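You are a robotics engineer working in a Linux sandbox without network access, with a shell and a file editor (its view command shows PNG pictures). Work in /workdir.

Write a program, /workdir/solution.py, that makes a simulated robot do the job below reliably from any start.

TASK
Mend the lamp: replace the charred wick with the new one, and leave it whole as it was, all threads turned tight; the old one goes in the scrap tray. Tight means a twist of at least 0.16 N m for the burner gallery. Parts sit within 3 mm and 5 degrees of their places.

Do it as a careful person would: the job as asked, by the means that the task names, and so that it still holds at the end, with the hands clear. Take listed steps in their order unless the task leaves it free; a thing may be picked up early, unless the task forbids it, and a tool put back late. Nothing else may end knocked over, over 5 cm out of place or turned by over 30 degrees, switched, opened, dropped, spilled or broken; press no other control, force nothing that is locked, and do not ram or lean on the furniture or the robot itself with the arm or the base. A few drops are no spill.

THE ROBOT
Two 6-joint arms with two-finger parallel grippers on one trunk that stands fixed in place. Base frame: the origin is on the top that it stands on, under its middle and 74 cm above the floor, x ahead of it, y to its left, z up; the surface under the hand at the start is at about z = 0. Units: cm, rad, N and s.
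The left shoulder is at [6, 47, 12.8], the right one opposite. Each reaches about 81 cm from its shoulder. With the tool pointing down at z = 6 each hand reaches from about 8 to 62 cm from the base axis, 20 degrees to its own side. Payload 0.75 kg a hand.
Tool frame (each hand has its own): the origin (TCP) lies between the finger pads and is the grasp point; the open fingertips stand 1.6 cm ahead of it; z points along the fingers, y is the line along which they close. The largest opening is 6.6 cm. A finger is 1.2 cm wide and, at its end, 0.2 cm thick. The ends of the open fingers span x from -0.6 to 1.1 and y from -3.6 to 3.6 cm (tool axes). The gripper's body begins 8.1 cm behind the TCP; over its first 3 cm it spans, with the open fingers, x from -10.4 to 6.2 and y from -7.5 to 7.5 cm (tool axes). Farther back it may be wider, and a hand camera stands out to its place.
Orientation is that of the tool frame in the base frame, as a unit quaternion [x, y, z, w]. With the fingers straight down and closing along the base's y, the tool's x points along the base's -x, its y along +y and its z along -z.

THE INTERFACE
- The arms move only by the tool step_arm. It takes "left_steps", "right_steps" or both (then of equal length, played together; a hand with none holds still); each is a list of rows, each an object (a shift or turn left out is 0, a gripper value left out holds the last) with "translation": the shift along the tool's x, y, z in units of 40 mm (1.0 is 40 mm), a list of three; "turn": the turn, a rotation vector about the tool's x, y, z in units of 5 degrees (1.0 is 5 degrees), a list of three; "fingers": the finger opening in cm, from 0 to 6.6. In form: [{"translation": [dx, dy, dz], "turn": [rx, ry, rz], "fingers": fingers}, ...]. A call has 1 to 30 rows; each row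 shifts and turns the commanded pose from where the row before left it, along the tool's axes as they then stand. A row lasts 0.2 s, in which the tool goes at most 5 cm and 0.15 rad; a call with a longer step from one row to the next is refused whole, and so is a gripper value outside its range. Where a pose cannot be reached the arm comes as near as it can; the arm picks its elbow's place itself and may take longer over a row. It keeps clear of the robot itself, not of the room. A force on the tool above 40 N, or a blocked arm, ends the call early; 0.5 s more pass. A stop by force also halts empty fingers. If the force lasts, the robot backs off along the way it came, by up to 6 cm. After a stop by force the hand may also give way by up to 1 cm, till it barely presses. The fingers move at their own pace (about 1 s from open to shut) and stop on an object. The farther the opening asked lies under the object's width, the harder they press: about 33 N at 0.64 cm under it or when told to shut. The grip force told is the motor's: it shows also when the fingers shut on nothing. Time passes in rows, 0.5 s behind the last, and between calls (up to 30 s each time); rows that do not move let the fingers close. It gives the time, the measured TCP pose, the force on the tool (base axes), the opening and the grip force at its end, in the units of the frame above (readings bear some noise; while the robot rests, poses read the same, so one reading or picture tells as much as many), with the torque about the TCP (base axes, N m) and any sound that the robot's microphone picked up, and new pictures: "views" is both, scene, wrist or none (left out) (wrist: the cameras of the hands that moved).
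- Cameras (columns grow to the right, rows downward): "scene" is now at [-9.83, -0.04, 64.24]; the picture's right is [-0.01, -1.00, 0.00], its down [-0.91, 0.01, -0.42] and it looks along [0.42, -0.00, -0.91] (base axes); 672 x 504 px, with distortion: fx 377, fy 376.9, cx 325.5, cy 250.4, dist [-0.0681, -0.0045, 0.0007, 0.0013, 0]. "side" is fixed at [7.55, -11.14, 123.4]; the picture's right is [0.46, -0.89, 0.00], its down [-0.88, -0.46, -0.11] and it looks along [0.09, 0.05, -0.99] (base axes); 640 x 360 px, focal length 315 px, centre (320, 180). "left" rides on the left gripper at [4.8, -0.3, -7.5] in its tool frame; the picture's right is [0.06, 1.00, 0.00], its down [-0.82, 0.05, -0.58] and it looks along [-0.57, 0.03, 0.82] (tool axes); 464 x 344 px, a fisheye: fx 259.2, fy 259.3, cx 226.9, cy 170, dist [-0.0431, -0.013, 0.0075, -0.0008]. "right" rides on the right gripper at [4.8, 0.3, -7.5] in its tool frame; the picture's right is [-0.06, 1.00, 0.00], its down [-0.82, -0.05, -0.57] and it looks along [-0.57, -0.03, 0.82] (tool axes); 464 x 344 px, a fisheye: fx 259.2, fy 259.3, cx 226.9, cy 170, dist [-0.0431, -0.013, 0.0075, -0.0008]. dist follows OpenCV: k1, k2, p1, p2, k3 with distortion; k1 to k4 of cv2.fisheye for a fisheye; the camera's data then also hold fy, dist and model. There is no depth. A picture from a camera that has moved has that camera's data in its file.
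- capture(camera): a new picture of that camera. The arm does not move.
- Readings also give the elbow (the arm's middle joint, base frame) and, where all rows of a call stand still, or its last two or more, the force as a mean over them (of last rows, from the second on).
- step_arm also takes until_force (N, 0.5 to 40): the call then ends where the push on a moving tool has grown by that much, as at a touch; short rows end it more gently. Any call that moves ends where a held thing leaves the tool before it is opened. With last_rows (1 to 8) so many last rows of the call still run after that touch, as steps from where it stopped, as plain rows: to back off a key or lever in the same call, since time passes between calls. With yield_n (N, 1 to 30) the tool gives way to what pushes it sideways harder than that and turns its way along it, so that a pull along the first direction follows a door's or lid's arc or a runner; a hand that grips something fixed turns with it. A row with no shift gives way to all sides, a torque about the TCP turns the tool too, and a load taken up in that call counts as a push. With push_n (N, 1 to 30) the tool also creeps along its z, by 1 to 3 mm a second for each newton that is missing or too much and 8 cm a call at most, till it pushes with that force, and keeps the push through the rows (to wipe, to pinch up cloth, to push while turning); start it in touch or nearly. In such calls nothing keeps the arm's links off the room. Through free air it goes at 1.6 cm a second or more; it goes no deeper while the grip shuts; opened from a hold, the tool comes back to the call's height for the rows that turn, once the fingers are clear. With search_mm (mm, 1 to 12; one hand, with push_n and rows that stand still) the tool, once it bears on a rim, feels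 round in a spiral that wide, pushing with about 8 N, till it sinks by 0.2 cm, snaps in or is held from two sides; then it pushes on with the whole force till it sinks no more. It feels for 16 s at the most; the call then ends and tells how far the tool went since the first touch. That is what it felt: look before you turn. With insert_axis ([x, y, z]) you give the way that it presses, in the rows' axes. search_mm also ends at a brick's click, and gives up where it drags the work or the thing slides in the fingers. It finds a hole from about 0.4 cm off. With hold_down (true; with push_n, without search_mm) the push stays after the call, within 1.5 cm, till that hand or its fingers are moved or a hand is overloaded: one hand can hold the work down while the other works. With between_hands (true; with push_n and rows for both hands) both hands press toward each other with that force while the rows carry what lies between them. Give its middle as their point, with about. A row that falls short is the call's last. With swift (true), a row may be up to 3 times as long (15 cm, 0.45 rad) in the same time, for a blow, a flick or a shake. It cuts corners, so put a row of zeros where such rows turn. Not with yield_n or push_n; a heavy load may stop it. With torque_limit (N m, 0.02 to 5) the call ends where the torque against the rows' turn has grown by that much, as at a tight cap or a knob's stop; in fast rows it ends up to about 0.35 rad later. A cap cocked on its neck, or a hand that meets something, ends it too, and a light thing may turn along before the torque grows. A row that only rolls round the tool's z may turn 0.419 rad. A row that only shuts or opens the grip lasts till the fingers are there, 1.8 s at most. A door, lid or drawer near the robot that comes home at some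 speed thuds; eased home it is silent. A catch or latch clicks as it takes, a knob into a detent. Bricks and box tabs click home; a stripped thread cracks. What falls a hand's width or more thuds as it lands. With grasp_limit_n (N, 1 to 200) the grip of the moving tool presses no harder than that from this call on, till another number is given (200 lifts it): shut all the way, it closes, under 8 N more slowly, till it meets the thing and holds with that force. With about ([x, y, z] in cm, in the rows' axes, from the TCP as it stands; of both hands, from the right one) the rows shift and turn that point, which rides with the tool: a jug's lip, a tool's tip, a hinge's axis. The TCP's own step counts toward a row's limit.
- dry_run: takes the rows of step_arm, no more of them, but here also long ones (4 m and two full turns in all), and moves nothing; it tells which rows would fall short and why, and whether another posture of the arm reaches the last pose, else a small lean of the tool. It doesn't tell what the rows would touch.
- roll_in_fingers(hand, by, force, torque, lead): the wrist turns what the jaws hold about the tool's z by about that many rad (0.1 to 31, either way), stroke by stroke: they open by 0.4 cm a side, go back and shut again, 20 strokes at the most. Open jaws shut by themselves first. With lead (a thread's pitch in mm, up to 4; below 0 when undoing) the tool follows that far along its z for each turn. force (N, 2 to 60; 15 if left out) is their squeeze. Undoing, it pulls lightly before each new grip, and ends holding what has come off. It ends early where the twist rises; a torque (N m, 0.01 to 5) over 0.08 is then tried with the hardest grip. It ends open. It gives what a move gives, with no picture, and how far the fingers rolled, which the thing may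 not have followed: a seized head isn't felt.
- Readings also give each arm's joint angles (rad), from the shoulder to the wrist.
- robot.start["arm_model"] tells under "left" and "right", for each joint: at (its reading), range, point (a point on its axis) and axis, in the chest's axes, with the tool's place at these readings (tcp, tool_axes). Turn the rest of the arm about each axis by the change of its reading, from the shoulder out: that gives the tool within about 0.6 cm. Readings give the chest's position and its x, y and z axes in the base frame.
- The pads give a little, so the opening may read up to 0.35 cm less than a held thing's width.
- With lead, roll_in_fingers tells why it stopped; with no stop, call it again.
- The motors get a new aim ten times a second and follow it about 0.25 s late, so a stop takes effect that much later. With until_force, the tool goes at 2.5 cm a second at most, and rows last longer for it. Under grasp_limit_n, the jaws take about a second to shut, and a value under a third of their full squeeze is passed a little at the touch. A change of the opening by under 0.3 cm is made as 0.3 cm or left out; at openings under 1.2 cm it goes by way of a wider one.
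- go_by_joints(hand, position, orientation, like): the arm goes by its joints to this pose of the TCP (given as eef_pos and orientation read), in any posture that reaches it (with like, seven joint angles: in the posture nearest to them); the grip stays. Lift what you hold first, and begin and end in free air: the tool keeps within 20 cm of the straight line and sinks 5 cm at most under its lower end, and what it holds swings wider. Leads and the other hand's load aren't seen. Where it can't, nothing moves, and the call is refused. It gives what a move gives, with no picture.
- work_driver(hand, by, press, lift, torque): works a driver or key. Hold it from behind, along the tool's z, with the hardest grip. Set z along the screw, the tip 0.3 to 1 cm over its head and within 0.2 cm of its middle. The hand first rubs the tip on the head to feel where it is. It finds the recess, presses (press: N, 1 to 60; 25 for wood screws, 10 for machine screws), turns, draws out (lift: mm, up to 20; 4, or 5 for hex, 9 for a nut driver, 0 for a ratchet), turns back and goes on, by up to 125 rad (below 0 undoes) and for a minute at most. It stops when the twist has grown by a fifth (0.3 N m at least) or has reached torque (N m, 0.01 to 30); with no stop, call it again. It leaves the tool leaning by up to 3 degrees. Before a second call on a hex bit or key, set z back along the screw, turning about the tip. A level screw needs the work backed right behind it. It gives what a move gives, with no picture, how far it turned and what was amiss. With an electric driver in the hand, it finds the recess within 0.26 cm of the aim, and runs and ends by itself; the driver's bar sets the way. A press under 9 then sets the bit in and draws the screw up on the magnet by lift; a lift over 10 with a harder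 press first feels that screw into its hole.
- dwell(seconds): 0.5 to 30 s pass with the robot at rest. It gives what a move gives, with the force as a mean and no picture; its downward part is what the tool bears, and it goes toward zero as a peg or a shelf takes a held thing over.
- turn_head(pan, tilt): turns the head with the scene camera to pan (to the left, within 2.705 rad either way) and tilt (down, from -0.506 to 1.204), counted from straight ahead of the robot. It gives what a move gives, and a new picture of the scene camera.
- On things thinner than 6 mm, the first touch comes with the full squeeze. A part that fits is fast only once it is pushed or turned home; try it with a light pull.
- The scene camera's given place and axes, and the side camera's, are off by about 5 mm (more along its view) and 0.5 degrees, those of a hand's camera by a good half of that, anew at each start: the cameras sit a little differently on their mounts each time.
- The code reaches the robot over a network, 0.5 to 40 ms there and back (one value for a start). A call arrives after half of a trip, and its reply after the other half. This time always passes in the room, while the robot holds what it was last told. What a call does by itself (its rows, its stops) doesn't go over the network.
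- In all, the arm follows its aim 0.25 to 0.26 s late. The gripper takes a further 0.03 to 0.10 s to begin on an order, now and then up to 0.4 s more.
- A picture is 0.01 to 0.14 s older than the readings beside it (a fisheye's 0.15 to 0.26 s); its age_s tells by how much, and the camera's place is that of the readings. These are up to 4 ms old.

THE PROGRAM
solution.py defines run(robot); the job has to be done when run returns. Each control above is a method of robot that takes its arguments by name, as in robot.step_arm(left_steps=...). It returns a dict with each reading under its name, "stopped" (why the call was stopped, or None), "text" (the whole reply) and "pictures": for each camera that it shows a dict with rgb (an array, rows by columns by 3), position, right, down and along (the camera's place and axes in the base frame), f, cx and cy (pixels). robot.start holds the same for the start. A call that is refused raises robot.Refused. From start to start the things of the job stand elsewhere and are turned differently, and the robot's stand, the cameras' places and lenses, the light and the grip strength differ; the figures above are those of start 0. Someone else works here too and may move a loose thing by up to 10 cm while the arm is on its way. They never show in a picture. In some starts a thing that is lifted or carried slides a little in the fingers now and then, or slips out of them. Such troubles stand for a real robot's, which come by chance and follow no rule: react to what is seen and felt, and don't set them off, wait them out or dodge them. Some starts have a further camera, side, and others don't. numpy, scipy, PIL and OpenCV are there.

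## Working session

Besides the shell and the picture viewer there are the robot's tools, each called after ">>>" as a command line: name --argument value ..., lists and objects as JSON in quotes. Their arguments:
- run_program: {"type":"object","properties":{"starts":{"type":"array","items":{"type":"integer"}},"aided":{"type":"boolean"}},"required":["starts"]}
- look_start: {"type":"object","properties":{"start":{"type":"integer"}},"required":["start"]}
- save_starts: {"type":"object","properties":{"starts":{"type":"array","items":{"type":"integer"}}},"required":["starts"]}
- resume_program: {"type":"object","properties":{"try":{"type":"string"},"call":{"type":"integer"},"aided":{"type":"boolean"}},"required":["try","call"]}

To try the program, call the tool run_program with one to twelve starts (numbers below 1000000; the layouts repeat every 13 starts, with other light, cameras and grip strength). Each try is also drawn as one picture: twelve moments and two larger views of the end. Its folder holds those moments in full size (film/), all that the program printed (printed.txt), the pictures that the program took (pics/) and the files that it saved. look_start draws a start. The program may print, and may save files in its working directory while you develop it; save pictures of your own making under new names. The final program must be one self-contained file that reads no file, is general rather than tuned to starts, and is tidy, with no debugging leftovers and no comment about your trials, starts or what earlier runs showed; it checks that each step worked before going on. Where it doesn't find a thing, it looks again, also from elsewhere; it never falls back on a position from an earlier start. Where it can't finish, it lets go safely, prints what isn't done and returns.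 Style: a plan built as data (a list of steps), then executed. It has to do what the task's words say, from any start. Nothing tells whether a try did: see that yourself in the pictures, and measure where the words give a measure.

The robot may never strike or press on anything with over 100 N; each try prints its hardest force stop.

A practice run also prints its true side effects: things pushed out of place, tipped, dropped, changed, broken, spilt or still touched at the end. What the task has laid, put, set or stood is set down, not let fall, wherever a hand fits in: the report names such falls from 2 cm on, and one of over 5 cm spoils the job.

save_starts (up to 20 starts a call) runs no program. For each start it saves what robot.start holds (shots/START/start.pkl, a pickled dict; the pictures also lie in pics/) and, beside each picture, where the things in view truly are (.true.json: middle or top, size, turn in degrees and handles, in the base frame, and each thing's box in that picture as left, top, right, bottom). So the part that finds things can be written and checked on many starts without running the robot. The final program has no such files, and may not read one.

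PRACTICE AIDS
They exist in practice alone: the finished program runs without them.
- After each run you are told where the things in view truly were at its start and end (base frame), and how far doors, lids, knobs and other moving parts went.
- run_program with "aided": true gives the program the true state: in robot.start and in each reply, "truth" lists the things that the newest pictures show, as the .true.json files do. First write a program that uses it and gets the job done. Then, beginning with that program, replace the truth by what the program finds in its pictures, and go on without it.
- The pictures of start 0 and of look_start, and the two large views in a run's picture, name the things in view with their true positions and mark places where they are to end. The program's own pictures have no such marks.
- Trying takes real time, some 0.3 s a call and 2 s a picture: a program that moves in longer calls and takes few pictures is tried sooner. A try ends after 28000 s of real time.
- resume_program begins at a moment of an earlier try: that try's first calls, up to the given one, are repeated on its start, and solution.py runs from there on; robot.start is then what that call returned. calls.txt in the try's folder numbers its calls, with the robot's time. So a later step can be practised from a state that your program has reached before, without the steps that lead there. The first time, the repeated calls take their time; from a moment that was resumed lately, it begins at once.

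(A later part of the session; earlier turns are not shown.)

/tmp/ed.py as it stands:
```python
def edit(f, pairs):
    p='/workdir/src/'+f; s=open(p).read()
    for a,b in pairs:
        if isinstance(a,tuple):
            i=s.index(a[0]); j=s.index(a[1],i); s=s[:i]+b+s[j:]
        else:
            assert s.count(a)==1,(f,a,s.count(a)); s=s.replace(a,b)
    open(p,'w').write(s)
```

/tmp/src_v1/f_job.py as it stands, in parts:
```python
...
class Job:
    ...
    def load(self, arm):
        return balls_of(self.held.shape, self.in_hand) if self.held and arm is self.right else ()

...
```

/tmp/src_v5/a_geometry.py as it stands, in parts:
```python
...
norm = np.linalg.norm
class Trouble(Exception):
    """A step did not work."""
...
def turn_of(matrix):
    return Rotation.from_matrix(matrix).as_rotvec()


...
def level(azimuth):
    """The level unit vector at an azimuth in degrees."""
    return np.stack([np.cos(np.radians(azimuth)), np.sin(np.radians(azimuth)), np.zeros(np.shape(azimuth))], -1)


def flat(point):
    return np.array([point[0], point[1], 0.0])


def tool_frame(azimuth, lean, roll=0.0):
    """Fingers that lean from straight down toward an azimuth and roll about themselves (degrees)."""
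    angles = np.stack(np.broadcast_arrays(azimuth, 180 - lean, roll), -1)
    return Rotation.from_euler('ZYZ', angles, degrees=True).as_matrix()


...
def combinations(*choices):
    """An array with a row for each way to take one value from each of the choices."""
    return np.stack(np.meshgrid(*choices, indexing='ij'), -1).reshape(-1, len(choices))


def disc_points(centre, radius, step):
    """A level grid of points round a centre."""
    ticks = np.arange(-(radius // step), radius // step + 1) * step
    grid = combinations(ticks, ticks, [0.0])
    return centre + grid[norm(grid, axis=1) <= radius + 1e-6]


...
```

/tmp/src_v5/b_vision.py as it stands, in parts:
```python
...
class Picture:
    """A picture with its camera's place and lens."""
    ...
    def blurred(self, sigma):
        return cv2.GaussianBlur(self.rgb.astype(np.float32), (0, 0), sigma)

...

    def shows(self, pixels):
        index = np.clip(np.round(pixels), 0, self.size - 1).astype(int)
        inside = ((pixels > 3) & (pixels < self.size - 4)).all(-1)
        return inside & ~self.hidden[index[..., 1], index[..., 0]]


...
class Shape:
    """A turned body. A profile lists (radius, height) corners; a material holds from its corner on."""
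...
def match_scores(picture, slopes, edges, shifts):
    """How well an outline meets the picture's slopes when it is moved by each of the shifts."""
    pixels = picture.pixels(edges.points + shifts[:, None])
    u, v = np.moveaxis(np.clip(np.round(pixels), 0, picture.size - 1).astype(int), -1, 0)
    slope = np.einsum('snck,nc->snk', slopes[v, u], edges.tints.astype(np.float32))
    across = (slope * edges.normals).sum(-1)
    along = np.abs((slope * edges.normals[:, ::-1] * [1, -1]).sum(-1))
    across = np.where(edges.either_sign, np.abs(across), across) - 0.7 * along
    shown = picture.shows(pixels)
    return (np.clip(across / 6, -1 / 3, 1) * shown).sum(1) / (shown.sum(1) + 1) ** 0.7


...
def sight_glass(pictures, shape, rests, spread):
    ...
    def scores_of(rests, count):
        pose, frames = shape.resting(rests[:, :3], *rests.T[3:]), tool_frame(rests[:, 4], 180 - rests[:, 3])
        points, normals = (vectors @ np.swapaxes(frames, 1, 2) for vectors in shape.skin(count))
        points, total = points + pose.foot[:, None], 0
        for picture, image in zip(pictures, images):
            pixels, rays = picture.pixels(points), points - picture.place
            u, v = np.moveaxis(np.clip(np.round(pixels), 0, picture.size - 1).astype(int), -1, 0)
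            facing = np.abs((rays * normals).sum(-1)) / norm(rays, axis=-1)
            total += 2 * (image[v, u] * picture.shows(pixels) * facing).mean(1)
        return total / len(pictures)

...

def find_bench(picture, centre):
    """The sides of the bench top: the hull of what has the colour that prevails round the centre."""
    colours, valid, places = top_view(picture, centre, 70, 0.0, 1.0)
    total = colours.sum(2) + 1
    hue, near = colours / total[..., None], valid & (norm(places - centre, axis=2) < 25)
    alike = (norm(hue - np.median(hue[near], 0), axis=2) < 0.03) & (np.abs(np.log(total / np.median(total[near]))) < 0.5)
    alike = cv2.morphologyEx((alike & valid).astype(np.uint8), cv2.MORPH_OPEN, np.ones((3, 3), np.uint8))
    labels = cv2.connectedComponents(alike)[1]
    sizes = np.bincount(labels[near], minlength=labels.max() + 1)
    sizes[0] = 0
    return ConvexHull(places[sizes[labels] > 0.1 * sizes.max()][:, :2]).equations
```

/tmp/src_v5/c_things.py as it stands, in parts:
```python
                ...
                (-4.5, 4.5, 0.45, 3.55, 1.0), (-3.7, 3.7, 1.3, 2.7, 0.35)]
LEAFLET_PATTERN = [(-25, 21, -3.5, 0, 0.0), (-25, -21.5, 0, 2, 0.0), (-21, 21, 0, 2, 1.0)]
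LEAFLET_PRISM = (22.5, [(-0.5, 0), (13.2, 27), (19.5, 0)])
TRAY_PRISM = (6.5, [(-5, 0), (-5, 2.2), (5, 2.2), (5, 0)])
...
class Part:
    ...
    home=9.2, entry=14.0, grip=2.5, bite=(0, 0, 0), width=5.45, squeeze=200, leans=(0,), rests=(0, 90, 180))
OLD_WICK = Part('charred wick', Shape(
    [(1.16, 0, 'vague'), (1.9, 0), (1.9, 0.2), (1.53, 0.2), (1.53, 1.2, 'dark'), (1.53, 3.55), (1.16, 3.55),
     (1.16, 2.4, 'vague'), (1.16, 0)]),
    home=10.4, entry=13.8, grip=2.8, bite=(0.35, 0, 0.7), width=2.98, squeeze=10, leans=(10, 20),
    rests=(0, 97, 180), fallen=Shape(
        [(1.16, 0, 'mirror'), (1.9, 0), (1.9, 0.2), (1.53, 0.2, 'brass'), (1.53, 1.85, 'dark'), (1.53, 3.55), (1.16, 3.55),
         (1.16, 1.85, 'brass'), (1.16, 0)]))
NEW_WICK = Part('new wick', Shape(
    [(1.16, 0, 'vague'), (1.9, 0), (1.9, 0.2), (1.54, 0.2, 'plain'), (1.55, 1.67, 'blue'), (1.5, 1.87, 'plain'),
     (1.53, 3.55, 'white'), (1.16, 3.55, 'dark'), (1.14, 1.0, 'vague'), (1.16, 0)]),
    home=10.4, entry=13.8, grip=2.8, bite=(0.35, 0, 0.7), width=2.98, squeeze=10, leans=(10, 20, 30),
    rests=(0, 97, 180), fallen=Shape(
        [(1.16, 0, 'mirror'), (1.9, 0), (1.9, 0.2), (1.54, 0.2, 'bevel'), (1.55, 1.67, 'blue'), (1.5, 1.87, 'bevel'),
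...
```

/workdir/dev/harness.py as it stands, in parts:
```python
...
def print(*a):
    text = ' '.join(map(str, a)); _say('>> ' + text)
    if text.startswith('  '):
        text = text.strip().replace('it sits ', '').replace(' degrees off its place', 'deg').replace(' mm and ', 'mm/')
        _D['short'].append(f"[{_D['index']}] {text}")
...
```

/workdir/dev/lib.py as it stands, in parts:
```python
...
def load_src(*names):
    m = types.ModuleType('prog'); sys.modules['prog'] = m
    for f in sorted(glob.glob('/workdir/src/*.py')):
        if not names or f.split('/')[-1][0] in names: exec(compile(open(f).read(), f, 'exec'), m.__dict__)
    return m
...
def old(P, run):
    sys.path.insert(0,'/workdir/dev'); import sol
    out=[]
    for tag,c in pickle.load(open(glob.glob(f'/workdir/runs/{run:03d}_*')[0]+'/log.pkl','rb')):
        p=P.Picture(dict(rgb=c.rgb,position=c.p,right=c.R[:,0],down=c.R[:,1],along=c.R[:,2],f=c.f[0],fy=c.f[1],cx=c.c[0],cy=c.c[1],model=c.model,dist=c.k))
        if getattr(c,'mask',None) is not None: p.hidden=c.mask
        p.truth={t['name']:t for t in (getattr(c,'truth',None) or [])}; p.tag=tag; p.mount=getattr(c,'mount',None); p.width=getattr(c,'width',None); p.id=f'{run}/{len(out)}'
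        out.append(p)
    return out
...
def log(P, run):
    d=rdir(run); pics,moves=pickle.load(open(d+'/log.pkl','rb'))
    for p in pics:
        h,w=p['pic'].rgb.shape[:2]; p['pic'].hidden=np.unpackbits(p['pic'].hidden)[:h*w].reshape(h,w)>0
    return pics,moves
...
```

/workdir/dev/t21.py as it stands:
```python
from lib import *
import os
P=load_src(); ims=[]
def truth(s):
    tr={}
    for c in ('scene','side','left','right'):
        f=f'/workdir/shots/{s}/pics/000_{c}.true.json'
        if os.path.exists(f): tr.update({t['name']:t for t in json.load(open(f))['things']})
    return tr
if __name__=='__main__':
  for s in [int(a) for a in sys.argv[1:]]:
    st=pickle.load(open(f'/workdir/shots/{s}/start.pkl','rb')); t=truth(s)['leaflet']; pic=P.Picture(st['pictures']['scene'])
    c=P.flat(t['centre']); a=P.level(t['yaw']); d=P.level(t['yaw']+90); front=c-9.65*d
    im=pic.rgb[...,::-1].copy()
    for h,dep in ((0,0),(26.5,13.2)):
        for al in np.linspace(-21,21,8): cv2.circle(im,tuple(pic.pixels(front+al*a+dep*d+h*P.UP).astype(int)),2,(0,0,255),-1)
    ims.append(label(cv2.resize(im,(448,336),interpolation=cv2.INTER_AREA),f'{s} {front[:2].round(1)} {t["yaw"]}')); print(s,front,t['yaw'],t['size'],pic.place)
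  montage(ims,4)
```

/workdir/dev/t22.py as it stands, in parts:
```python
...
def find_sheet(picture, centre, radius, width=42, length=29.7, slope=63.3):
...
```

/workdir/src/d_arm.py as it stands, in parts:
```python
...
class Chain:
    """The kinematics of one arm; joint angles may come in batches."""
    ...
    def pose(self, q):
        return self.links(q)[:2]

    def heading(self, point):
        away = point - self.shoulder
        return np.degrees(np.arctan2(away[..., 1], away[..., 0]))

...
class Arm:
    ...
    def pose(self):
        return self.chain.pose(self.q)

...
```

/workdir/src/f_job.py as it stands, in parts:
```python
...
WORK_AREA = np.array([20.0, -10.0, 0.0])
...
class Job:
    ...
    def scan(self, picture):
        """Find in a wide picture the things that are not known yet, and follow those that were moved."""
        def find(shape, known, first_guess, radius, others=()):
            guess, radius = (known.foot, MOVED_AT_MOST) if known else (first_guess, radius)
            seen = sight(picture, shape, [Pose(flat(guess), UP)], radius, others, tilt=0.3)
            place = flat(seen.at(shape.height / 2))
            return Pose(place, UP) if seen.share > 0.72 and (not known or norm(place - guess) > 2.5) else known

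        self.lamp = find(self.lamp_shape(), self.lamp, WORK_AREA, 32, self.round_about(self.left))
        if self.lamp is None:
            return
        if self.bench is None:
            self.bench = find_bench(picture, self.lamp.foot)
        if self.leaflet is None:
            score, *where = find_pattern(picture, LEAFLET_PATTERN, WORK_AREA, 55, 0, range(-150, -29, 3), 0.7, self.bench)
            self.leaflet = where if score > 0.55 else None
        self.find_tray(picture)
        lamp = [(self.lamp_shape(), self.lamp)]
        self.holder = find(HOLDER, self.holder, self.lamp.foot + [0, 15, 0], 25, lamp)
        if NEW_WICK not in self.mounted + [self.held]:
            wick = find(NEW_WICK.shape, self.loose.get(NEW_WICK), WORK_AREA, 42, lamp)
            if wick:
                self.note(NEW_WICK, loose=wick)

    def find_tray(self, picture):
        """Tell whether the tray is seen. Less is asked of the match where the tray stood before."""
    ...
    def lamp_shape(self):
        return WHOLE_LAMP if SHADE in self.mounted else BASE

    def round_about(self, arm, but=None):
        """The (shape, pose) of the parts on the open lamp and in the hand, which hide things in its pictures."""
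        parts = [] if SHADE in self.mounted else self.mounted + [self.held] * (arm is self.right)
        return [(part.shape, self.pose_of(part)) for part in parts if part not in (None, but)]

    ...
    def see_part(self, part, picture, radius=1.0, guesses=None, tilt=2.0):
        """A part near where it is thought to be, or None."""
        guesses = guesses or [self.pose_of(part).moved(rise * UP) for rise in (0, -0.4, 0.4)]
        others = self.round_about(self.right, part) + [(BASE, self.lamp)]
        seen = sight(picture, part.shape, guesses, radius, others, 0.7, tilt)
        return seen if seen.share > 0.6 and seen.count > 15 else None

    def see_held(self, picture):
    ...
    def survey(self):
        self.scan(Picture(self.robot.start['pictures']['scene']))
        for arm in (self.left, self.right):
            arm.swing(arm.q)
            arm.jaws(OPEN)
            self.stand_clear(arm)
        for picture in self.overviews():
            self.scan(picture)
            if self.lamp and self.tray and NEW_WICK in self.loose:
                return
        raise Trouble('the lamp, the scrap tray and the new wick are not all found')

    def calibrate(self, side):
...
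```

```bash
cd /workdir; cp -r src /tmp/src_v6; cat > /tmp/e1.py <<'EOF'
import sys; sys.path.insert(0,'/workdir/dev')
from ed import edit
edit('b_vision.py', [
("def find_bench(picture, centre):", '''def find_sheet(picture, size, centre, radius, yaws):
    """A pale sheet of a (width, length, slope) that leans back from the bench: (score, middle of its foot, yaw)."""
    width, length, slope = size
    light = cv2.morphologyEx(np.log(picture.blurred(0.8).min(2) + 20), cv2.MORPH_CLOSE, np.ones((9, 9), np.uint8))
    corners = np.array([(-0.5, 0), (0.5, 0), (0.5, 1), (-0.5, 1), (-0.5, 0)]) * (width, length)
    border = np.linspace(corners[:-1], corners[1:], 12)[1:-1].reshape(-1, 2)
    outward = np.tile([(0, -1), (1, 0), (0, 1), (-1, 0)], (10, 1))

    def scores_of(stands, gap):
        axes = np.stack([level(stands[:, 3]), tool_frame(stands[:, 3] + 90, 90 + slope)[..., 2]], 1)
        sides = np.array([border - gap * outward, border + gap * outward]) @ axes[:, None]
        pixels = picture.pixels(stands[:, None, None, :3] + sides)
        values = light[picture.cells(pixels)]
        return (np.clip((values[:, 0] - values[:, 1]) / 0.4, -1, 1) * picture.shows(pixels).all(1)).mean(1)

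    stands = np.array([(*place, yaw) for place in disc_points(centre, radius, 2.5) for yaw in yaws])
    scores = np.concatenate([scores_of(batch, 2.0) for batch in np.array_split(stands, 20)])
    steps = np.linspace(-1, 1, 5)
    for gap in (1.5, 0.8):
        stands = (stands[np.argsort(-scores)[:20], None] + gap * combinations(steps, steps, [0], 2 * steps)).reshape(-1, 4)
        scores = scores_of(stands, gap)
    return scores.max(), stands[scores.argmax(), :3], stands[scores.argmax(), 3]


def find_bench(picture, centre):'''),
("""    def shows(self, pixels):
        index = np.clip(np.round(pixels), 0, self.size - 1).astype(int)
        inside = ((pixels > 3) & (pixels < self.size - 4)).all(-1)
        return inside & ~self.hidden[index[..., 1], index[..., 0]]
""", '''    def cells(self, pixels):
        """The rows and columns nearest to pixels."""
        index = np.clip(np.round(pixels), 0, self.size - 1).astype(int)
        return index[..., 1], index[..., 0]

    def shows(self, pixels):
        return ((pixels > 3) & (pixels < self.size - 4)).all(-1) & ~self.hidden[self.cells(pixels)]
'''),
("""    u, v = np.moveaxis(np.clip(np.round(pixels), 0, picture.size - 1).astype(int), -1, 0)
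    slope = np.einsum('snck,nc->snk', slopes[v, u], edges.tints.astype(np.float32))
""", """    slope = np.einsum('snck,nc->snk', slopes[picture.cells(pixels)], edges.tints.astype(np.float32))
"""),
("""            u, v = np.moveaxis(np.clip(np.round(pixels), 0, picture.size - 1).astype(int), -1, 0)
            facing""", """            facing"""),
("(image[v, u] * picture.shows(pixels) * facing)", "(image[picture.cells(pixels)] * picture.shows(pixels) * facing)"),
])
edit('c_things.py', [
("LEAFLET_PATTERN = [(-25, 21, -3.5, 0, 0.0), (-25, -21.5, 0, 2, 0.0), (-21, 21, 0, 2, 1.0)]\n", "LEAFLET_SHEET = (42, 30.5, 60)\n"),
("[(-0.5, 0), (13.2, 27), (19.5, 0)]", "[(-0.8, 0), (14, 27), (16, 27), (19.5, 0)]"),
(("OLD_WICK = Part(", "NEW_WICK = Part("), """OLD_WICK = Part('charred wick', Shape(
    [(1.15, 0, 'mirror'), (1.93, 0), (1.93, 0.22), (1.51, 0.27, 'brass'), (1.52, 1.91, 'dark'), (1.53, 3.55),
     (1.16, 3.55), (1.15, 0)]),
    home=10.4, entry=13.8, grip=2.8, bite=(0.35, 0, 0.7), width=2.98, squeeze=10, leans=(10, 20), rests=(0, 97, 180))
"""),
])
edit('f_job.py', [
(("        self.lamp = find(self.lamp_shape()", "        self.find_tray(picture)"), """        score, *where = find_sheet(picture, LEAFLET_SHEET, WORK_AREA, 55, range(-150, -29, 6))
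        if score > 0.55 and (not self.leaflet or score > 0.7 and norm(where[0] - self.leaflet[0]) > 2):
            self.leaflet = where
        self.lamp = find(self.lamp_shape(), self.lamp, WORK_AREA, 32, self.round_about(self.left))
        if self.lamp is None:
            return
        if self.bench is None:
            self.bench = find_bench(picture, self.lamp.foot)
"""),
("""            self.scan(picture)
            if self.lamp and self.tray and NEW_WICK in self.loose:
                return
        raise Trouble('the lamp, the scrap tray and the new wick are not all found')
""", """            self.bench = None
            self.scan(picture)
            if self.lamp and self.tray and self.leaflet and NEW_WICK in self.loose:
                return
        raise Trouble('the lamp, the scrap tray, the leaflet and the new wick are not all found')
"""),
("        return seen if seen.share > 0.6 and seen.count > 15 else None\n",
 "        return seen if seen.share > (0.5 if radius < 3 else 0.65) and seen.count > 35 else None\n"),
])
EOF
python /tmp/e1.py; cat > dev/t24.py <<'EOF'
from t21 import *
from numpy.linalg import norm
for s in sorted(int(a) for a in os.listdir('/workdir/shots')):
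    st=pickle.load(open(f'/workdir/shots/{s}/start.pkl','rb')); t=truth(s)['leaflet']; front=P.flat(t['centre'])-9.65*P.level(t['yaw']+90); out=f'{s:3d}'
    for cam in ('scene','side'):
        if cam not in st['pictures']: continue
        pic=P.Picture(st['pictures'][cam]); sc,pl,yaw=P.find_sheet(pic,P.LEAFLET_SHEET,P.WORK_AREA,55,range(-150,-29,6))
        f=max(P.find_sheet(pic,P.LEAFLET_SHEET,c,20,range(-150,-29,6))[0] for c in (np.array([20.,20,0]),np.array([-10.,-30,0]),np.array([55.,10,0]),np.array([-5.,15,0])))
        out+=f" | {sc:.2f} {norm(pl-front):.1f} {yaw-t['yaw']:.0f} f{f:.2f}"+(' BAD' if norm(pl-front)>3 else '')
    print(out,end='\n' if s%2 else '   ')
EOF
cd dev; python t24.py; cd ..; for s in 58 61 62 63 64 65 66 69 70 72; do echo "--- $s"; sed -n '/== 16 /,/== 17 /p' runs/053_start$s/detail.txt | grep -E "feel|it sits|fit #|sight" | cut -c1-190; done | head -120
```

```text
  0 | 0.84 0.5 2 f0.37 | 0.81 0.9 0 f0.37     1 | 0.88 0.7 -1 f0.32 | 1.00 0.3 0 f0.35
  2 | 0.91 0.8 -2 f0.31 | 0.90 0.7 0 f0.30     3 | 0.98 0.5 1 f0.33 | 0.70 1.1 1 f0.37
  4 | 0.84 0.7 -2 f0.37 | 0.90 0.5 0 f0.35     5 | 0.70 0.7 -0 f0.35 | 0.72 0.4 -0 f0.33
  6 | 0.87 0.4 -1 f0.33 | 0.72 4.4 -1 f0.31 BAD     7 | 0.90 0.6 1 f0.42 | 0.78 6.0 -2 f0.35 BAD
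  8 | 0.76 1.3 1 f0.34 | 0.76 0.9 1 f0.33     9 | 0.65 0.9 -2 f0.33 | 0.71 0.8 1 f0.43
 10 | 0.75 1.0 1 f0.41 | 0.86 0.3 -0 f0.32    11 | 0.93 0.4 -0 f0.28 | 0.59 0.6 -0 f0.30
 12 | 0.86 1.0 -1 f0.38 | 0.75 1.0 0 f0.50    13 | 0.75 0.8 -1 f0.36 | 0.79 1.0 1 f0.43
 14 | 0.89 0.8 -1 f0.31 | 0.95 0.2 1 f0.35    15 | 0.97 0.6 -2 f0.30 | 0.44 1.5 -2 f0.28
 16 | 0.88 0.8 0 f0.32 | 0.98 0.5 0 f0.35    17 | 0.87 0.4 1 f0.33 | 0.83 0.8 -2 f0.33
 18 | 0.80 0.4 -2 f0.36 | 0.81 0.4 -1 f0.32    19 | 0.77 0.2 -2 f0.29 | 0.91 0.1 -1 f0.36
 20 | 0.84 1.7 -2 f0.32 | 0.91 0.7 -1 f0.36    21 | 0.71 1.8 0 f0.35 | 0.78 0.3 -1 f0.43
 22 | 0.73 0.8 -0 f0.34 | 0.79 0.8 -2 f0.34    23 | 0.97 1.8 0 f0.49 | 0.86 0.5 0 f0.40
 24 | 0.85 0.3 0 f0.28 | 0.60 0.5 0 f0.31    25 | 0.97 1.0 -1 f0.32 | 0.82 0.4 -1 f0.38
 26 | 0.87 1.3 -2 f0.36 | 0.86 1.1 0 f0.35    27 | 0.90 1.1 0 f0.30 | 0.73 1.0 1 f0.34
 28 | 0.70 0.2 -0 f0.28 | 0.83 1.8 1 f0.32    29 | 0.95 0.6 0 f0.34 | 0.75 1.3 1 f0.38
 30 | 0.73 0.9 -2 f0.36 | 0.80 1.4 -2 f0.37    31 | 0.81 1.2 -2 f0.30 | 0.95 0.4 -1 f0.45
 32 | 0.62 0.5 -2 f0.36 | 0.82 0.3 -1 f0.28    40 | 0.75 1.2 1 f0.32 | 0.63 1.4 1 f0.42    41 | 0.62 1.4 -2 f0.31 | 0.78 0.2 -1 f0.39
 42 | 0.92 0.7 1 f0.33 | 0.73 0.6 1 f0.31    43 | 0.88 0.7 -1 f0.33 | 0.92 1.1 -1 f0.34
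 44 | 0.94 0.8 0 f0.32 | 0.47 2.0 -6 f0.40    45 | 0.75 0.4 -1 f0.33 | 0.81 0.4 -1 f0.35
 46 | 0.67 2.0 2 f0.32 | 0.95 1.0 1 f0.34    47 | 0.77 0.8 -1 f0.36 | 0.90 0.7 1 f0.37
 58 | 0.67 1.9 -1 f0.36 | 0.82 0.8 -0 f0.37    61 | 0.84 0.3 -1 f0.34 | 0.84 0.7 -2 f0.42
 62 | 0.88 1.0 1 f0.36 | 0.81 0.3 0 f0.48    63 | 0.86 1.6 -2 f0.27 | 0.72 0.6 -1 f0.30
 64 | 0.75 1.4 0 f0.32 | 0.92 0.4 -2 f0.34    65 | 0.95 0.9 -1 f0.35 | 0.88 1.2 -1 f0.44
 66 | 0.93 0.9 -1 f0.32 | 1.00 0.8 0 f0.42    67 | 0.65 0.8 -0 f0.31 | 0.66 0.7 -1 f0.37
 68 | 0.95 0.5 1 f0.36 | 0.97 1.2 1 f0.41    69 | 0.86 1.7 -1 f0.36 | 0.80 0.6 0 f0.33
 70 | 0.69 0.5 -0 f0.38 | 0.73 1.7 0 f0.36    72 | 0.73 1.2 -1 f0.40 | 0.98 3.0 2 f0.38 BAD   --- 58
     sight2.0 #63 shade: at [40.02  1.56  3.91] moved [-0.04 -0.02 -0.02] tilt [0.22 0.15] n=230 share=1.00 | err [ 0.92 -1.04 -0.19] true tilt 0
     sight0.8 #64 shade: at [40.01  1.58  6.32] moved [0.06 0.03 0.02] tilt [ 0.29 -0.15] n=282 share=0.97 | err [ 0.91 -1.02 -0.18] true tilt 0
     sight0.8 #65 shade: at [16.91 -3.92 31.  ] moved [ 0.    0.02 -0.  ] tilt [-0.29 -0.64] n=279 share=0.96 | err [ 0.91 -0.52  0.  ] true tilt 1
     sight0.8 #66 shade: at [17.04 -3.89 30.2 ] moved [-0. -0.  0.] tilt [-0.02 -0.03] n=281 share=0.96 | err [ 0.94 -0.49  0.  ] true tilt 0
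     [844] right feel (-0.5, 1.5) past 0.02 off [0.45 1.48 0.  ] mm F [0.97 4.11 8.74] w 5.75
     fit #67 lamp: at [17.   -3.94  7.02] moved [-0.01 -0.06  0.01] tilt [-0.14 -0.27] n=276 share=0.87 | err [ 0.9  -0.54  0.02] true tilt 0
     fit #67 lamp: at [16.96 -4.01  7.05] moved [-0.04 -0.08  0.03] tilt [-0.07 -0.29] n=78 share=0.95 | err [ 0.86 -0.61  0.05] true tilt 0
     fit #67 shade: at [17.04 -3.93 17.35] moved [0.09 0.12 0.  ] tilt [-0.01  0.6 ] n=155 share=0.84 | err [ 0.84 -0.63  0.05] true tilt 0
>>   it sits 1.5 mm and 0.6 degrees off its place
--- 61
     sight2.0 #65 shade: at [39.94  1.49  3.97] moved [-0.02  0.02 -0.03] tilt [ 0.35 -0.13] n=224 share=1.00 | err [ 0.04 -0.51 -0.13] true tilt 0
     sight0.8 #66 shade: at [39.93  1.45  6.38] moved [-0.    0.05  0.02] tilt [ 0.24 -0.04] n=280 share=0.99 | err [ 0.03 -0.55 -0.12] true tilt 0
     sight0.8 #67 shade: at [18.7  -1.05 30.84] moved [ 0.    0.01 -0.  ] tilt [-0.29 -0.56] n=266 share=0.93 | err [-0.1  -0.25 -0.06] true tilt 1
     [890] right feel (-0.5, 1.5) past 0.02 off [0.42 1.65 0.  ] mm F [0.75 5.36 7.6 ] w 5.72
     fit #68 lamp: at [18.87 -0.8   7.  ] moved [0.14 0.01 0.04] tilt [-0.13 -0.22] n=282 share=0.91 | err [ 0.07 -0.3  -0.  ] true tilt 0
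     fit #68 lamp: at [18.81 -0.89  7.03] moved [-0.05 -0.09  0.03] tilt [-0.1  -0.19] n=80 share=0.96 | err [ 0.01 -0.39  0.03] true tilt 0
     fit #68 shade: at [18.84 -0.79 17.33] moved [0.03 0.12 0.01] tilt [-0.11  0.59] n=150 share=0.82 | err [ 0.04 -0.49  0.03] true tilt 0
>>   it sits 1.2 mm and 0.6 degrees off its place
--- 62
     sight2.0 #73 shade: at [34.86  3.07  3.76] moved [-0.03 -0.    0.01] tilt [0.35 0.26] n=224 share=0.97 | err [-0.04  0.57 -0.34] true tilt 0
     sight0.8 #74 shade: at [34.85  2.98  6.13] moved [-0.   -0.09  0.02] tilt [0.32 0.5 ] n=279 share=0.98 | err [-0.05  0.58 -0.37] true tilt 0
     sight0.8 #75 shade: at [14.56 -5.04 30.71] moved [0.   0.01 0.  ] tilt [-0.66 -0.56] n=267 share=0.96 | err [ 0.06  0.46 -0.09] true tilt 1
     [860] right feel (-0.5, 1.5) past -0.01 off [0.35 1.2  0.  ] mm F [-1.    1.14  7.39] w 5.68
     fit #76 lamp: at [14.47 -4.84  6.94] moved [-0.02 -0.02  0.04] tilt [ 0.15 -0.06] n=273 share=0.87 | err [ 0.07  0.46 -0.06] true tilt 0
     fit #76 lamp: at [14.44 -4.92  6.95] moved [-0.03 -0.08  0.02] tilt [ 0.16 -0.06] n=77 share=0.94 | err [ 0.04  0.38 -0.05] true tilt 0
     fit #76 shade: at [14.48 -4.78 17.25] moved [ 0.02  0.15 -0.  ] tilt [0.01 0.43] n=151 share=0.81 | err [-0.02  0.32 -0.05] true tilt 0
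>>   it sits 1.5 mm and 0.4 degrees off its place
--- 63
     sight2.0 #65 shade: at [40.89 -1.21  3.94] moved [ 0.02  0.02 -0.01] tilt [0.08 0.03] n=230 share=0.99 | err [ 0.89  0.09 -0.16] true tilt 0
     sight12.0 #66 lamp: at [ 17.59 -13.09   7.15] moved [0.42 0.18 0.15] tilt [-0.3  -0.28] n=181 share=0.99 | err [1.09 0.61 0.15] true tilt 0
     sight12.0 #66 holder: at [ 3.73 19.39  0.65] moved [-0.05 -0.05 -0.15] tilt [-0.02 -0.01] n=35 share=0.90
     sight_in_all #69 shade: score 0.73 at [ 17.53 -12.19  15.42] axis [-0.09  0.32  0.94] tilt 19 | err [-22.37 -10.69  11.32] true tilt 0
     sight_in_all #72 shade: score 3.38 at [40.71 -1.41  3.96] axis [0.   0.01 1.  ] tilt 0 | err [ 0.81  0.09 -0.14] true tilt 0
     sight2.0 #73 shade: at [40.81 -1.42  3.92] moved [ 0.09 -0.03 -0.04] tilt [0.13 0.05] n=228 share=1.00 | err [ 0.91  0.08 -0.18] true tilt 0
     sight0.8 #74 shade: at [40.75 -1.4   6.38] moved [ 0.   -0.01  0.02] tilt [-0.22 -0.41] n=285 share=0.98 | err [ 0.85  0.1  -0.22] true tilt 0
     sight0.8 #75 shade: at [ 16.93 -13.67  30.91] moved [ 0.01  0.02 -0.01] tilt [-1.11 -0.86] n=249 share=0.86 | err [ 0.63  0.53 -0.09] true tilt 1
     sight0.8 #76 shade: at [ 17.23 -13.31  30.36] moved [-0.   -0.01  0.  ] tilt [-0.14 -0.04] n=258 share=0.89 | err [ 0.63  0.49 -0.04] true tilt 0
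     [883] right feel (-0.5, 1.5) past 0.07 off [1.15 1.17 0.  ] mm F [ 0.48 -0.35  8.96] w 5.75
     fit #77 lamp: at [ 17.22 -13.17   6.93] moved [ 0.04  0.1  -0.02] tilt [-0.39 -0.31] n=262 share=0.82 | err [ 0.72  0.53 -0.07] true tilt 0
     fit #77 lamp: at [ 17.09 -13.33   6.96] moved [-0.13 -0.15  0.03] tilt [-0.29 -0.31] n=82 share=0.96 | err [ 0.59  0.37 -0.04] true tilt 0
     fit #77 shade: at [ 17.17 -13.19  17.28] moved [0.11 0.18 0.02] tilt [-0.09  0.53] n=155 share=0.83 | err [ 0.57  0.31 -0.02] true tilt 0
>>   it sits 2.1 mm and 0.5 degrees off its place
     fit #78 lamp: at [ 17.34 -13.01   6.83] moved [ 0.29  0.35 -0.13] tilt [-0.41 -0.78] n=270 share=0.69 | err [ 0.84  0.69 -0.17] true tilt 0
     sight1.0 #78 shade: at [ 17.29 -13.11  17.21] moved [-0.   -0.01  0.08] tilt [-0.12 -0.18] n=198 share=0.76 | err [ 0.69  0.39 -0.09] true tilt 0
     sight0.8 #79 shade: at [ 17.19 -13.19  30.18] moved [ 0.08 -0.07 -0.01] tilt [0.23 0.36] n=262 share=0.89 | err [ 0.59  0.51 -0.12] true tilt 0
     sight0.8 #80 shade: at [ 17.23 -13.11  30.38] moved [0. 0. 0.] tilt [0.12 0.1 ] n=260 share=0.88 | err [ 0.63  0.49 -0.12] true tilt 0
     [977] right feel (-0.5, 1.5) past -0.08 off [0.06 1.66 0.  ] mm F [-1.    2.44  9.35] w 5.75
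     fit #81 lamp: at [ 17.12 -13.29   6.99] moved [-0.17 -0.18  0.16] tilt [-0.06 -0.26] n=273 share=0.86 | err [ 0.62  0.41 -0.01] true tilt 0
     fit #81 lamp: at [ 17.1  -13.36   7.02] moved [-0.03 -0.07  0.03] tilt [-0.04 -0.22] n=84 share=0.94 | err [0.6  0.34 0.02] true tilt 0
     fit #81 shade: at [ 17.13 -13.2   17.31] moved [ 0.03  0.19 -0.  ] tilt [-0.27  0.41] n=154 share=0.81 | err [0.63 0.3  0.01] true tilt 0
>>   it sits 1.9 mm and 0.5 degrees off its place
--- 64
     sight2.0 #62 shade: at [43.15  1.18  3.83] moved [-0.05  0.04 -0.02] tilt [0.32 0.06] n=229 share=0.97 | err [-0.25  0.28 -0.27] true tilt 0
     sight0.8 #63 shade: at [43.19  1.3   6.3 ] moved [0.06 0.16 0.09] tilt [-0.14 -0.3 ] n=237 share=0.83 | err [-0.31  0.2  -0.2 ] true tilt 1
     sight0.8 #64 shade: at [18.21  0.98 30.93] moved [-0.    0.01  0.  ] tilt [-0.11 -0.63] n=246 share=0.85 | err [-0.09 -0.02 -0.07] true tilt 1
     [833] right feel (-0.5, 1.5) past 0.02 off [0.34 1.23 0.  ] mm F [0.78 2.77 6.48] w 5.7
     fit #65 lamp: at [18.31  1.07  7.05] moved [ 0.02 -0.03  0.05] tilt [ 0.09 -0.23] n=254 share=0.80 | err [-0.09 -0.13  0.05] true tilt 0
     fit #65 lamp: at [18.27  1.05  7.08] moved [-0.05 -0.02  0.03] tilt [ 0.09 -0.27] n=84 share=0.98 | err [-0.13 -0.15  0.08] true tilt 0
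     fit #65 shade: at [18.43  0.95 17.35] moved [ 0.15 -0.07 -0.02] tilt [-0.02  0.23] n=151 share=0.81 | err [-0.07 -0.15  0.05] true tilt 0
>>   it sits 1.7 mm and 0.2 degrees off its place
--- 65
     sight2.0 #64 shade: at [40.26 -2.36  4.16] moved [-0.    0.01  0.  ] tilt [ 0.09 -0.2 ] n=231 share=0.98 | err [ 0.16 -0.66  0.06] true tilt 0
     sight0.8 #65 shade: at [40.25 -2.41  6.87] moved [-0.04 -0.1   0.06] tilt [ 0.16 -0.12] n=286 share=0.97 | err [ 0.15 -0.71  0.07] true tilt 0
     sight0.8 #66 shade: at [18.11 -1.3  30.83] moved [ 0.01  0.01 -0.01] tilt [-0.23 -0.27] n=278 share=0.93 | err [0.01 0.   0.03] true tilt 0
     [861] right feel (-0.5, 1.5) past 0.05 off [0.23 1.33 0.  ] mm F [1.49 6.43 8.71] w 5.71
     fit #67 lamp: at [17.85 -1.    6.92] moved [-0.08  0.12 -0.13] tilt [ 0.23 -0.44] n=228 share=0.71 | err [-0.05  0.1  -0.08] true tilt 0
     fit #67 lamp: at [17.91 -1.15  6.95] moved [ 0.07 -0.14  0.02] tilt [ 0.11 -0.37] n=78 share=0.94 | err [ 0.01 -0.05 -0.05] true tilt 0
     fit #67 shade: at [17.81 -1.03 17.29] moved [-0.12  0.16  0.05] tilt [0.15 0.93] n=155 share=0.83 | err [ 0.11 -0.13 -0.01] true tilt 0
>>   it sits 2.0 mm and 0.9 degrees off its place
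     fit #68 lamp: at [17.88 -1.17  6.98] moved [-0.05  0.02  0.03] tilt [ 0.11 -0.11] n=249 share=0.64 | err [-0.02 -0.07 -0.02] true tilt 0
     sight3 #68 lamp: at [17.94 -1.2   7.06] moved [ 0.01 -0.01  0.11] tilt [-0.53  0.94] n=214 share=0.55 | err [ 0.04 -0.1   0.06] true tilt 0
     sight12.0 #68 lamp: at [17.94 -1.2   7.06] moved [ 0.01 -0.01  0.11] tilt [-0.53  0.94] n=214 share=0.55 | err [ 0.04 -0.1   0.06] true tilt 0
     sight1.0 #68 shade: at [17.85 -0.87 17.28] moved [-0.03  0.22 -0.07] tilt [ 0.04 -0.16] n=187 share=0.81 | err [ 0.15  0.03 -0.02] true tilt 0
     sight0.8 #69 shade: at [17.9  -0.9  30.54] moved [ 0.04 -0.06  0.05] tilt [0.15 0.52] n=276 share=0.93 | err [ 0.   -0.    0.04] true tilt 0
     sight0.8 #70 shade: at [17.83 -1.03 30.77] moved [ 0.    0.01 -0.  ] tilt [ 0.06 -0.02] n=275 share=0.93 | err [ 0.03 -0.03 -0.03] true tilt 0
     [958] right feel (-0.5, 1.5) past 0.06 off [-0.1   0.27  0.  ] mm F [0.85 7.68 8.09] w 5.71
     fit #71 lamp: at [17.96 -1.18  6.95] moved [ 0.09 -0.09 -0.1 ] tilt [-0.12 -0.11] n=292 share=0.91 | err [ 0.06 -0.08 -0.05] true tilt 0
     fit #71 lamp: at [17.94 -1.17  6.98] moved [-0.02  0.01  0.03] tilt [-0.06 -0.13] n=83 share=0.97 | err [ 0.04 -0.07 -0.02] true tilt 0
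     fit #71 shade: at [17.99 -1.22 17.28] moved [ 0.05 -0.04  0.  ] tilt [-0.04  0.4 ] n=156 share=0.82 | err [ 0.09 -0.12 -0.02] true tilt 0
>>   it sits 0.6 mm and 0.4 degrees off its place
--- 66
     sight2.0 #63 shade: at [38.6   4.2   3.86] moved [-0.03 -0.03  0.01] tilt [0.37 0.2 ] n=222 share=0.97 | err [ 0.   -0.6  -0.24] true tilt 0
     sight0.8 #64 shade: at [38.49  4.11  6.05] moved [-0.08 -0.03 -0.06] tilt [ 0.1  -0.25] n=280 share=0.98 | err [-0.01 -0.59 -0.25] true tilt 0
     sight0.8 #65 shade: at [16.73 -7.12 31.21] moved [ 0.    0.01 -0.  ] tilt [-0.46 -0.72] n=275 share=0.97 | err [-0.27 -0.12 -0.09] true tilt 1
     sight0.8 #66 shade: at [16.81 -6.98 30.19] moved [-0.  0.  0.] tilt [0.09 0.04] n=279 share=0.99 | err [-0.19 -0.18 -0.11] true tilt 0
     [824] right feel (-0.5, 1.5) past 0.04 off [-0.02  1.56  0.  ] mm F [-0.63  2.42  6.82] w 5.72
     fit #67 lamp: at [16.85 -7.04  7.  ] moved [-0.02 -0.04  0.07] tilt [-0.06 -0.08] n=291 share=0.94 | err [-0.25 -0.24 -0.  ] true tilt 0
     fit #67 lamp: at [16.87 -7.08  7.02] moved [ 0.01 -0.04  0.02] tilt [-0.03 -0.09] n=80 share=0.95 | err [-0.23 -0.28  0.02] true tilt 0
     fit #67 shade: at [16.81 -7.03 17.32] moved [-0.05  0.06  0.01] tilt [-0.3   0.21] n=149 share=0.81 | err [-0.19 -0.23  0.02] true tilt 0
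>>   it sits 0.8 mm and 0.4 degrees off its place
--- 69
     sight2.0 #64 shade: at [44.66  3.6   3.98] moved [-0.03 -0.02 -0.03] tilt [0.22 0.21] n=235 share=0.99 | err [-1.44  0.9  -0.12] true tilt 0
     sight0.8 #65 shade: at [44.87  3.78  6.6 ] moved [0.12 0.13 0.04] tilt [0.03 0.07] n=235 share=0.80 | err [-1.43  0.88 -0.1 ] true tilt 0
     sight0.8 #66 shade: at [16.38  0.3  30.97] moved [-0.    0.01  0.  ] tilt [-0.19 -0.52] n=241 share=0.83 | err [-1.22  0.1   0.07] true tilt 1
     sight0.8 #67 shade: at [16.78  0.55 30.43] moved [-0. -0.  0.] tilt [-0.37 -0.09] n=245 share=0.84 | err [-1.22  0.05  0.03] true tilt 0
     [878] right feel (-0.5, 1.5) past 0.03 off [0.01 2.21 0.  ] mm F [0.4  3.58 7.98] w 5.76
     fit #68 lamp: at [16.71  0.66  6.99] moved [ 0.01 -0.04 -0.06] tilt [-0.02 -0.19] n=293 share=0.92 | err [-1.29  0.06 -0.01] true tilt 0
     fit #68 lamp: at [16.64  0.58  7.02] moved [-0.07 -0.08  0.03] tilt [-0.03 -0.16] n=80 share=0.94 | err [-1.36 -0.02  0.02] true tilt 0
     fit #68 shade: at [16.71  0.68 17.32] moved [0.07 0.11 0.  ] tilt [-0.15  0.49] n=156 share=0.84 | err [-1.29 -0.02  0.02] true tilt 0
>>   it sits 1.3 mm and 0.5 degrees off its place
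--- 70
     sight2.0 #62 shade: at [41.86  3.95  3.87] moved [-0.01  0.02 -0.02] tilt [0.12 0.23] n=226 share=0.98 | err [-0.74  0.35 -0.23] true tilt 0
     sight0.8 #63 shade: at [41.81  3.97  6.3 ] moved [0.03 0.   0.03] tilt [0.1 0.4] n=237 share=0.84 | err [-0.69  0.27 -0.2 ] true tilt 0
     sight0.8 #64 shade: at [15.63  2.47 30.91] moved [-0.    0.01  0.  ] tilt [-0.35 -0.56] n=242 share=0.86 | err [-0.47 -0.03 -0.09] true tilt 1
     [843] right feel (-0.5, 1.5) past -0.01 off [0.29 1.86 0.  ] mm F [1.46 6.33 8.16] w 5.7
     fit #65 lamp: at [15.7   2.73  6.98] moved [ 0.04  0.06 -0.01] tilt [-0.1  -0.31] n=264 share=0.88 | err [-0.5   0.03 -0.02] true tilt 0
     fit #65 lamp: at [15.62  2.64  7.  ] moved [-0.08 -0.09  0.02] tilt [-0.04 -0.3 ] n=71 share=0.95 | err [-0.58 -0.06  0.  ] true tilt 0
     fit #65 shade: at [15.69  2.68 17.31] moved [0.07 0.08 0.01] tilt [-0.06  0.53] n=149 share=0.83 | err [-0.61 -0.12  0.01] true tilt 0
>>   it sits 1.1 mm and 0.5 degrees off its place
--- 72
     sight2.0 #76 shade: at [35.33 -0.82  3.94] moved [-0.06  0.01 -0.01] tilt [0.28 0.31] n=232 share=0.99 | err [ 0.63 -0.42 -0.16] true tilt 0
     sight0.8 #77 shade: at [35.34 -0.77  6.31] moved [ 0.06 -0.05  0.01] tilt [ 0.42 -0.03] n=276 share=0.95 | err [ 0.64 -0.47 -0.19] true tilt 0
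     sight0.8 #78 shade: at [ 16.66 -10.06  31.1 ] moved [0.   0.01 0.  ] tilt [-0.37 -0.71] n=260 share=0.90 | err [ 0.86 -0.26  0.  ] true tilt 1
     sight0.8 #79 shade: at [17.2  -9.99 30.36] moved [ 0. -0. -0.] tilt [-0.21 -0.06] n=265 share=0.91 | err [ 0.9  -0.29 -0.04] true tilt 0
     [893] right feel (-0.5, 1.5) past -0.02 off [-0.67  0.71  0.  ] mm F [-1.86  0.85  7.91] w 5.68
     fit #80 lamp: at [17.25 -9.99  6.96] moved [ 0.09 -0.01 -0.01] tilt [-0.3  -0.37] n=229 share=0.72 | err [ 0.95 -0.19 -0.04] true tilt 0
     fit #80 lamp: at [ 16.99 -10.17   6.97] moved [-0.26 -0.18  0.01] tilt [-0.21 -0.38] n=68 share=0.80 | err [ 0.69 -0.37 -0.03] true tilt 0
     fit #80 shade: at [ 17.22 -10.07  17.28] moved [0.26 0.13 0.02] tilt [-0.06  0.19] n=145 share=0.77 | err [ 0.82 -0.37 -0.02] true tilt 0
>>   it sits 2.9 mm and 0.2 degrees off its place
```

```bash
cd /workdir; cat > dev/t25.py <<'EOF'
from lib import *
P=load_src()
for s in (58,62,69,70,72):
    pics,moves=log(P,f'53/{s}'); ch=P.Chain(pickle.load(open(f'/workdir/shots/{s}/start.pkl','rb')),'right')
    ms=[m for m in moves if m['step']=='put the shade on' and m['side']=='right']
    k=max(i for i,m in enumerate(ms) if m['held'])
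    print(s)
    for m in ms[k-6:k+3]:
        a,fa=ch.pose(m['aim']); b,fb=ch.pose(m['q']); h=P.level(ch.heading(a)); n=P.level(ch.heading(a)+90); d=(b-a)*10
        print(f"  {m['call']} z {b[2]:.2f} out {d@h:5.2f} side {d@n:5.2f} up {d[2]:5.2f} abs out {10*(b-ch.pose(ms[k-6]['aim'])[0])@h:5.2f} pitch {np.degrees(P.turn_of(fb@fa.T))@n:5.2f} F {m['F']} learn {m['learn']} held {m['held']}")
EOF
cd dev; python t25.py
```

```text
58
  838 z 22.74 out -0.52 side -0.46 up -1.12 abs out -0.52 pitch  0.05 F [1.87 7.89 2.15] learn True held True
  839 z 22.68 out -0.07 side -0.22 up  0.28 abs out -0.06 pitch  0.05 F [ 0.35 -0.48  1.04] learn True held True
  840 z 22.55 out -0.11 side -0.10 up  0.98 abs out -0.08 pitch -0.04 F [0.56 5.04 2.32] learn False held True
  841 z 22.26 out -0.48 side  0.16 up  0.08 abs out -0.44 pitch -0.04 F [0.02 1.15 1.74] learn False held True
  842 z 22.11 out -0.55 side -0.03 up  0.59 abs out -0.49 pitch  0.05 F [0.16 1.34 2.83] learn False held True
  843 z 22.08 out  1.01 side -0.15 up  2.29 abs out  1.08 pitch -0.53 F [-0.26  2.74  4.67] learn False held True
  844 z 22.08 out  1.51 side -0.11 up  4.29 abs out  1.59 pitch -0.71 F [0.97 4.11 8.74] learn False held True
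  845 z 22.09 out -0.00 side -0.00 up  0.10 abs out  1.59 pitch -0.00 F [-0.26  0.54 -2.21] learn False held False
  848 z 24.61 out  0.19 side -0.02 up  2.56 abs out -9.17 pitch -0.60 F [ 0.96  0.56 -4.92] learn True held False
62
  854 z 22.51 out -0.19 side  0.78 up -0.23 abs out -0.19 pitch  0.08 F [1.52 5.91 2.75] learn True held True
  855 z 22.48 out  0.11 side  0.73 up  1.47 abs out  0.12 pitch -0.01 F [1.16 5.37 3.17] learn True held True
  856 z 22.29 out -0.07 side  0.07 up  1.57 abs out -0.05 pitch -0.03 F [-0.25  4.75  3.23] learn False held True
  857 z 21.92 out -0.24 side -0.18 up -0.13 abs out -0.20 pitch -0.11 F [0.44 2.3  3.29] learn False held True
  858 z 21.74 out  0.38 side -0.26 up  0.07 abs out  0.43 pitch -0.20 F [-0.13  0.93  3.47] learn False held True
  859 z 21.69 out  0.88 side -0.26 up  1.57 abs out  0.94 pitch -0.29 F [0.04 0.93 5.43] learn False held True
  860 z 21.69 out  1.23 side -0.09 up  3.56 abs out  1.31 pitch -0.43 F [-1.    1.14  7.39] learn False held True
  861 z 21.70 out  0.04 side  0.31 up  0.10 abs out  1.34 pitch -0.16 F [-1.26 -0.7  -1.72] learn False held False
  864 z 24.19 out  0.20 side -0.15 up  2.09 abs out -8.91 pitch -0.42 F [ 0.26 -0.03 -5.69] learn True held False
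69
  872 z 22.40 out  0.27 side  0.25 up -1.15 abs out  0.27 pitch  0.01 F [-0.9  -0.81  1.  ] learn True held True
  873 z 22.40 out  0.38 side  0.19 up  0.85 abs out  0.39 pitch  0.01 F [0.34 3.95 1.13] learn False held True
  874 z 22.26 out  0.18 side -0.68 up  1.45 abs out  0.19 pitch -0.01 F [1.48 6.08 2.79] learn False held True
  875 z 21.87 out  0.07 side  0.54 up -0.45 abs out  0.10 pitch -0.17 F [1.22 8.38 2.97] learn False held True
  876 z 21.86 out  0.16 side  0.58 up  1.45 abs out  0.19 pitch -0.17 F [-0.02  2.3   3.87] learn False held True
  877 z 21.86 out  0.47 side  0.56 up  3.46 abs out  0.51 pitch -0.17 F [-0.29 -0.43  4.32] learn False held True
  878 z 21.85 out  2.14 side  0.47 up  5.36 abs out  2.18 pitch -0.70 F [0.4  3.58 7.98] learn False held True
  879 z 21.85 out -0.07 side -0.12 up  0.00 abs out  2.11 pitch  0.00 F [-0.56 -0.13 -2.54] learn False held False
  882 z 24.25 out  0.83 side -0.53 up  2.59 abs out -10.67 pitch -0.48 F [-0.3   0.84 -5.74] learn True held False
70
  837 z 22.94 out  0.26 side -0.07 up  0.76 abs out  0.26 pitch -0.11 F [1.12 6.92 2.47] learn True held True
  838 z 22.74 out -0.12 side  0.80 up  0.76 abs out -0.11 pitch -0.08 F [-0.49  1.41  3.18] learn True held True
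  839 z 22.40 out  0.10 side  0.15 up -0.64 abs out  0.13 pitch  0.15 F [0.46 1.1  3.37] learn False held True
  840 z 22.20 out -0.20 side  0.12 up -0.64 abs out -0.17 pitch  0.09 F [ 2.31 11.52  1.57] learn False held True
  841 z 22.04 out  0.02 side -0.01 up -0.24 abs out  0.07 pitch  0.00 F [1.47 8.72 2.89] learn False held True
  842 z 22.03 out  0.52 side  0.01 up  1.66 abs out  0.58 pitch -0.35 F [1.52 9.26 4.26] learn False held True
  843 z 22.03 out  1.85 side  0.01 up  3.66 abs out  1.91 pitch -1.01 F [1.46 6.33 8.16] learn False held True
  844 z 22.03 out -0.39 side -0.08 up -0.00 abs out  1.52 pitch  0.31 F [-0.48 -1.96 -3.65] learn False held False
  847 z 24.48 out  0.37 side -0.17 up  2.72 abs out -10.83 pitch -0.24 F [ 0.24  1.41 -5.22] learn True held False
72
  1078 z 22.65 out  0.16 side  0.01 up -0.45 abs out  0.16 pitch -0.06 F [0.76 5.85 2.13] learn True held True
  1079 z 22.57 out -0.10 side  0.16 up  0.75 abs out -0.09 pitch -0.06 F [0.98 5.85 2.64] learn True held True
  1080 z 22.37 out  0.19 side -0.17 up  0.75 abs out  0.21 pitch -0.08 F [0.21 1.03 3.36] learn False held True
  1081 z 22.14 out  0.47 side -0.08 up  0.45 abs out  0.50 pitch -0.15 F [-0.24  2.2   3.57] learn False held True
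  1082 z 21.99 out  0.95 side -0.35 up  0.95 abs out  0.99 pitch -0.50 F [0.85 5.04 3.81] learn False held True
  1083 z 22.00 out  1.64 side -1.40 up  3.05 abs out  1.70 pitch -0.54 F [-0.45  2.23  6.05] learn False held True
  1084 z 22.00 out  2.11 side -1.26 up  5.05 abs out  2.18 pitch -0.87 F [2.23 1.82 9.44] learn False held True
  1085 z 21.99 out -0.39 side -0.11 up -0.10 abs out  1.80 pitch  0.18 F [-0.67 -0.82 -2.73] learn False held False
  1088 z 24.43 out  0.27 side -0.88 up  1.85 abs out -9.10 pitch -0.36 F [ 1.28  0.06 -5.37] learn True held False
```

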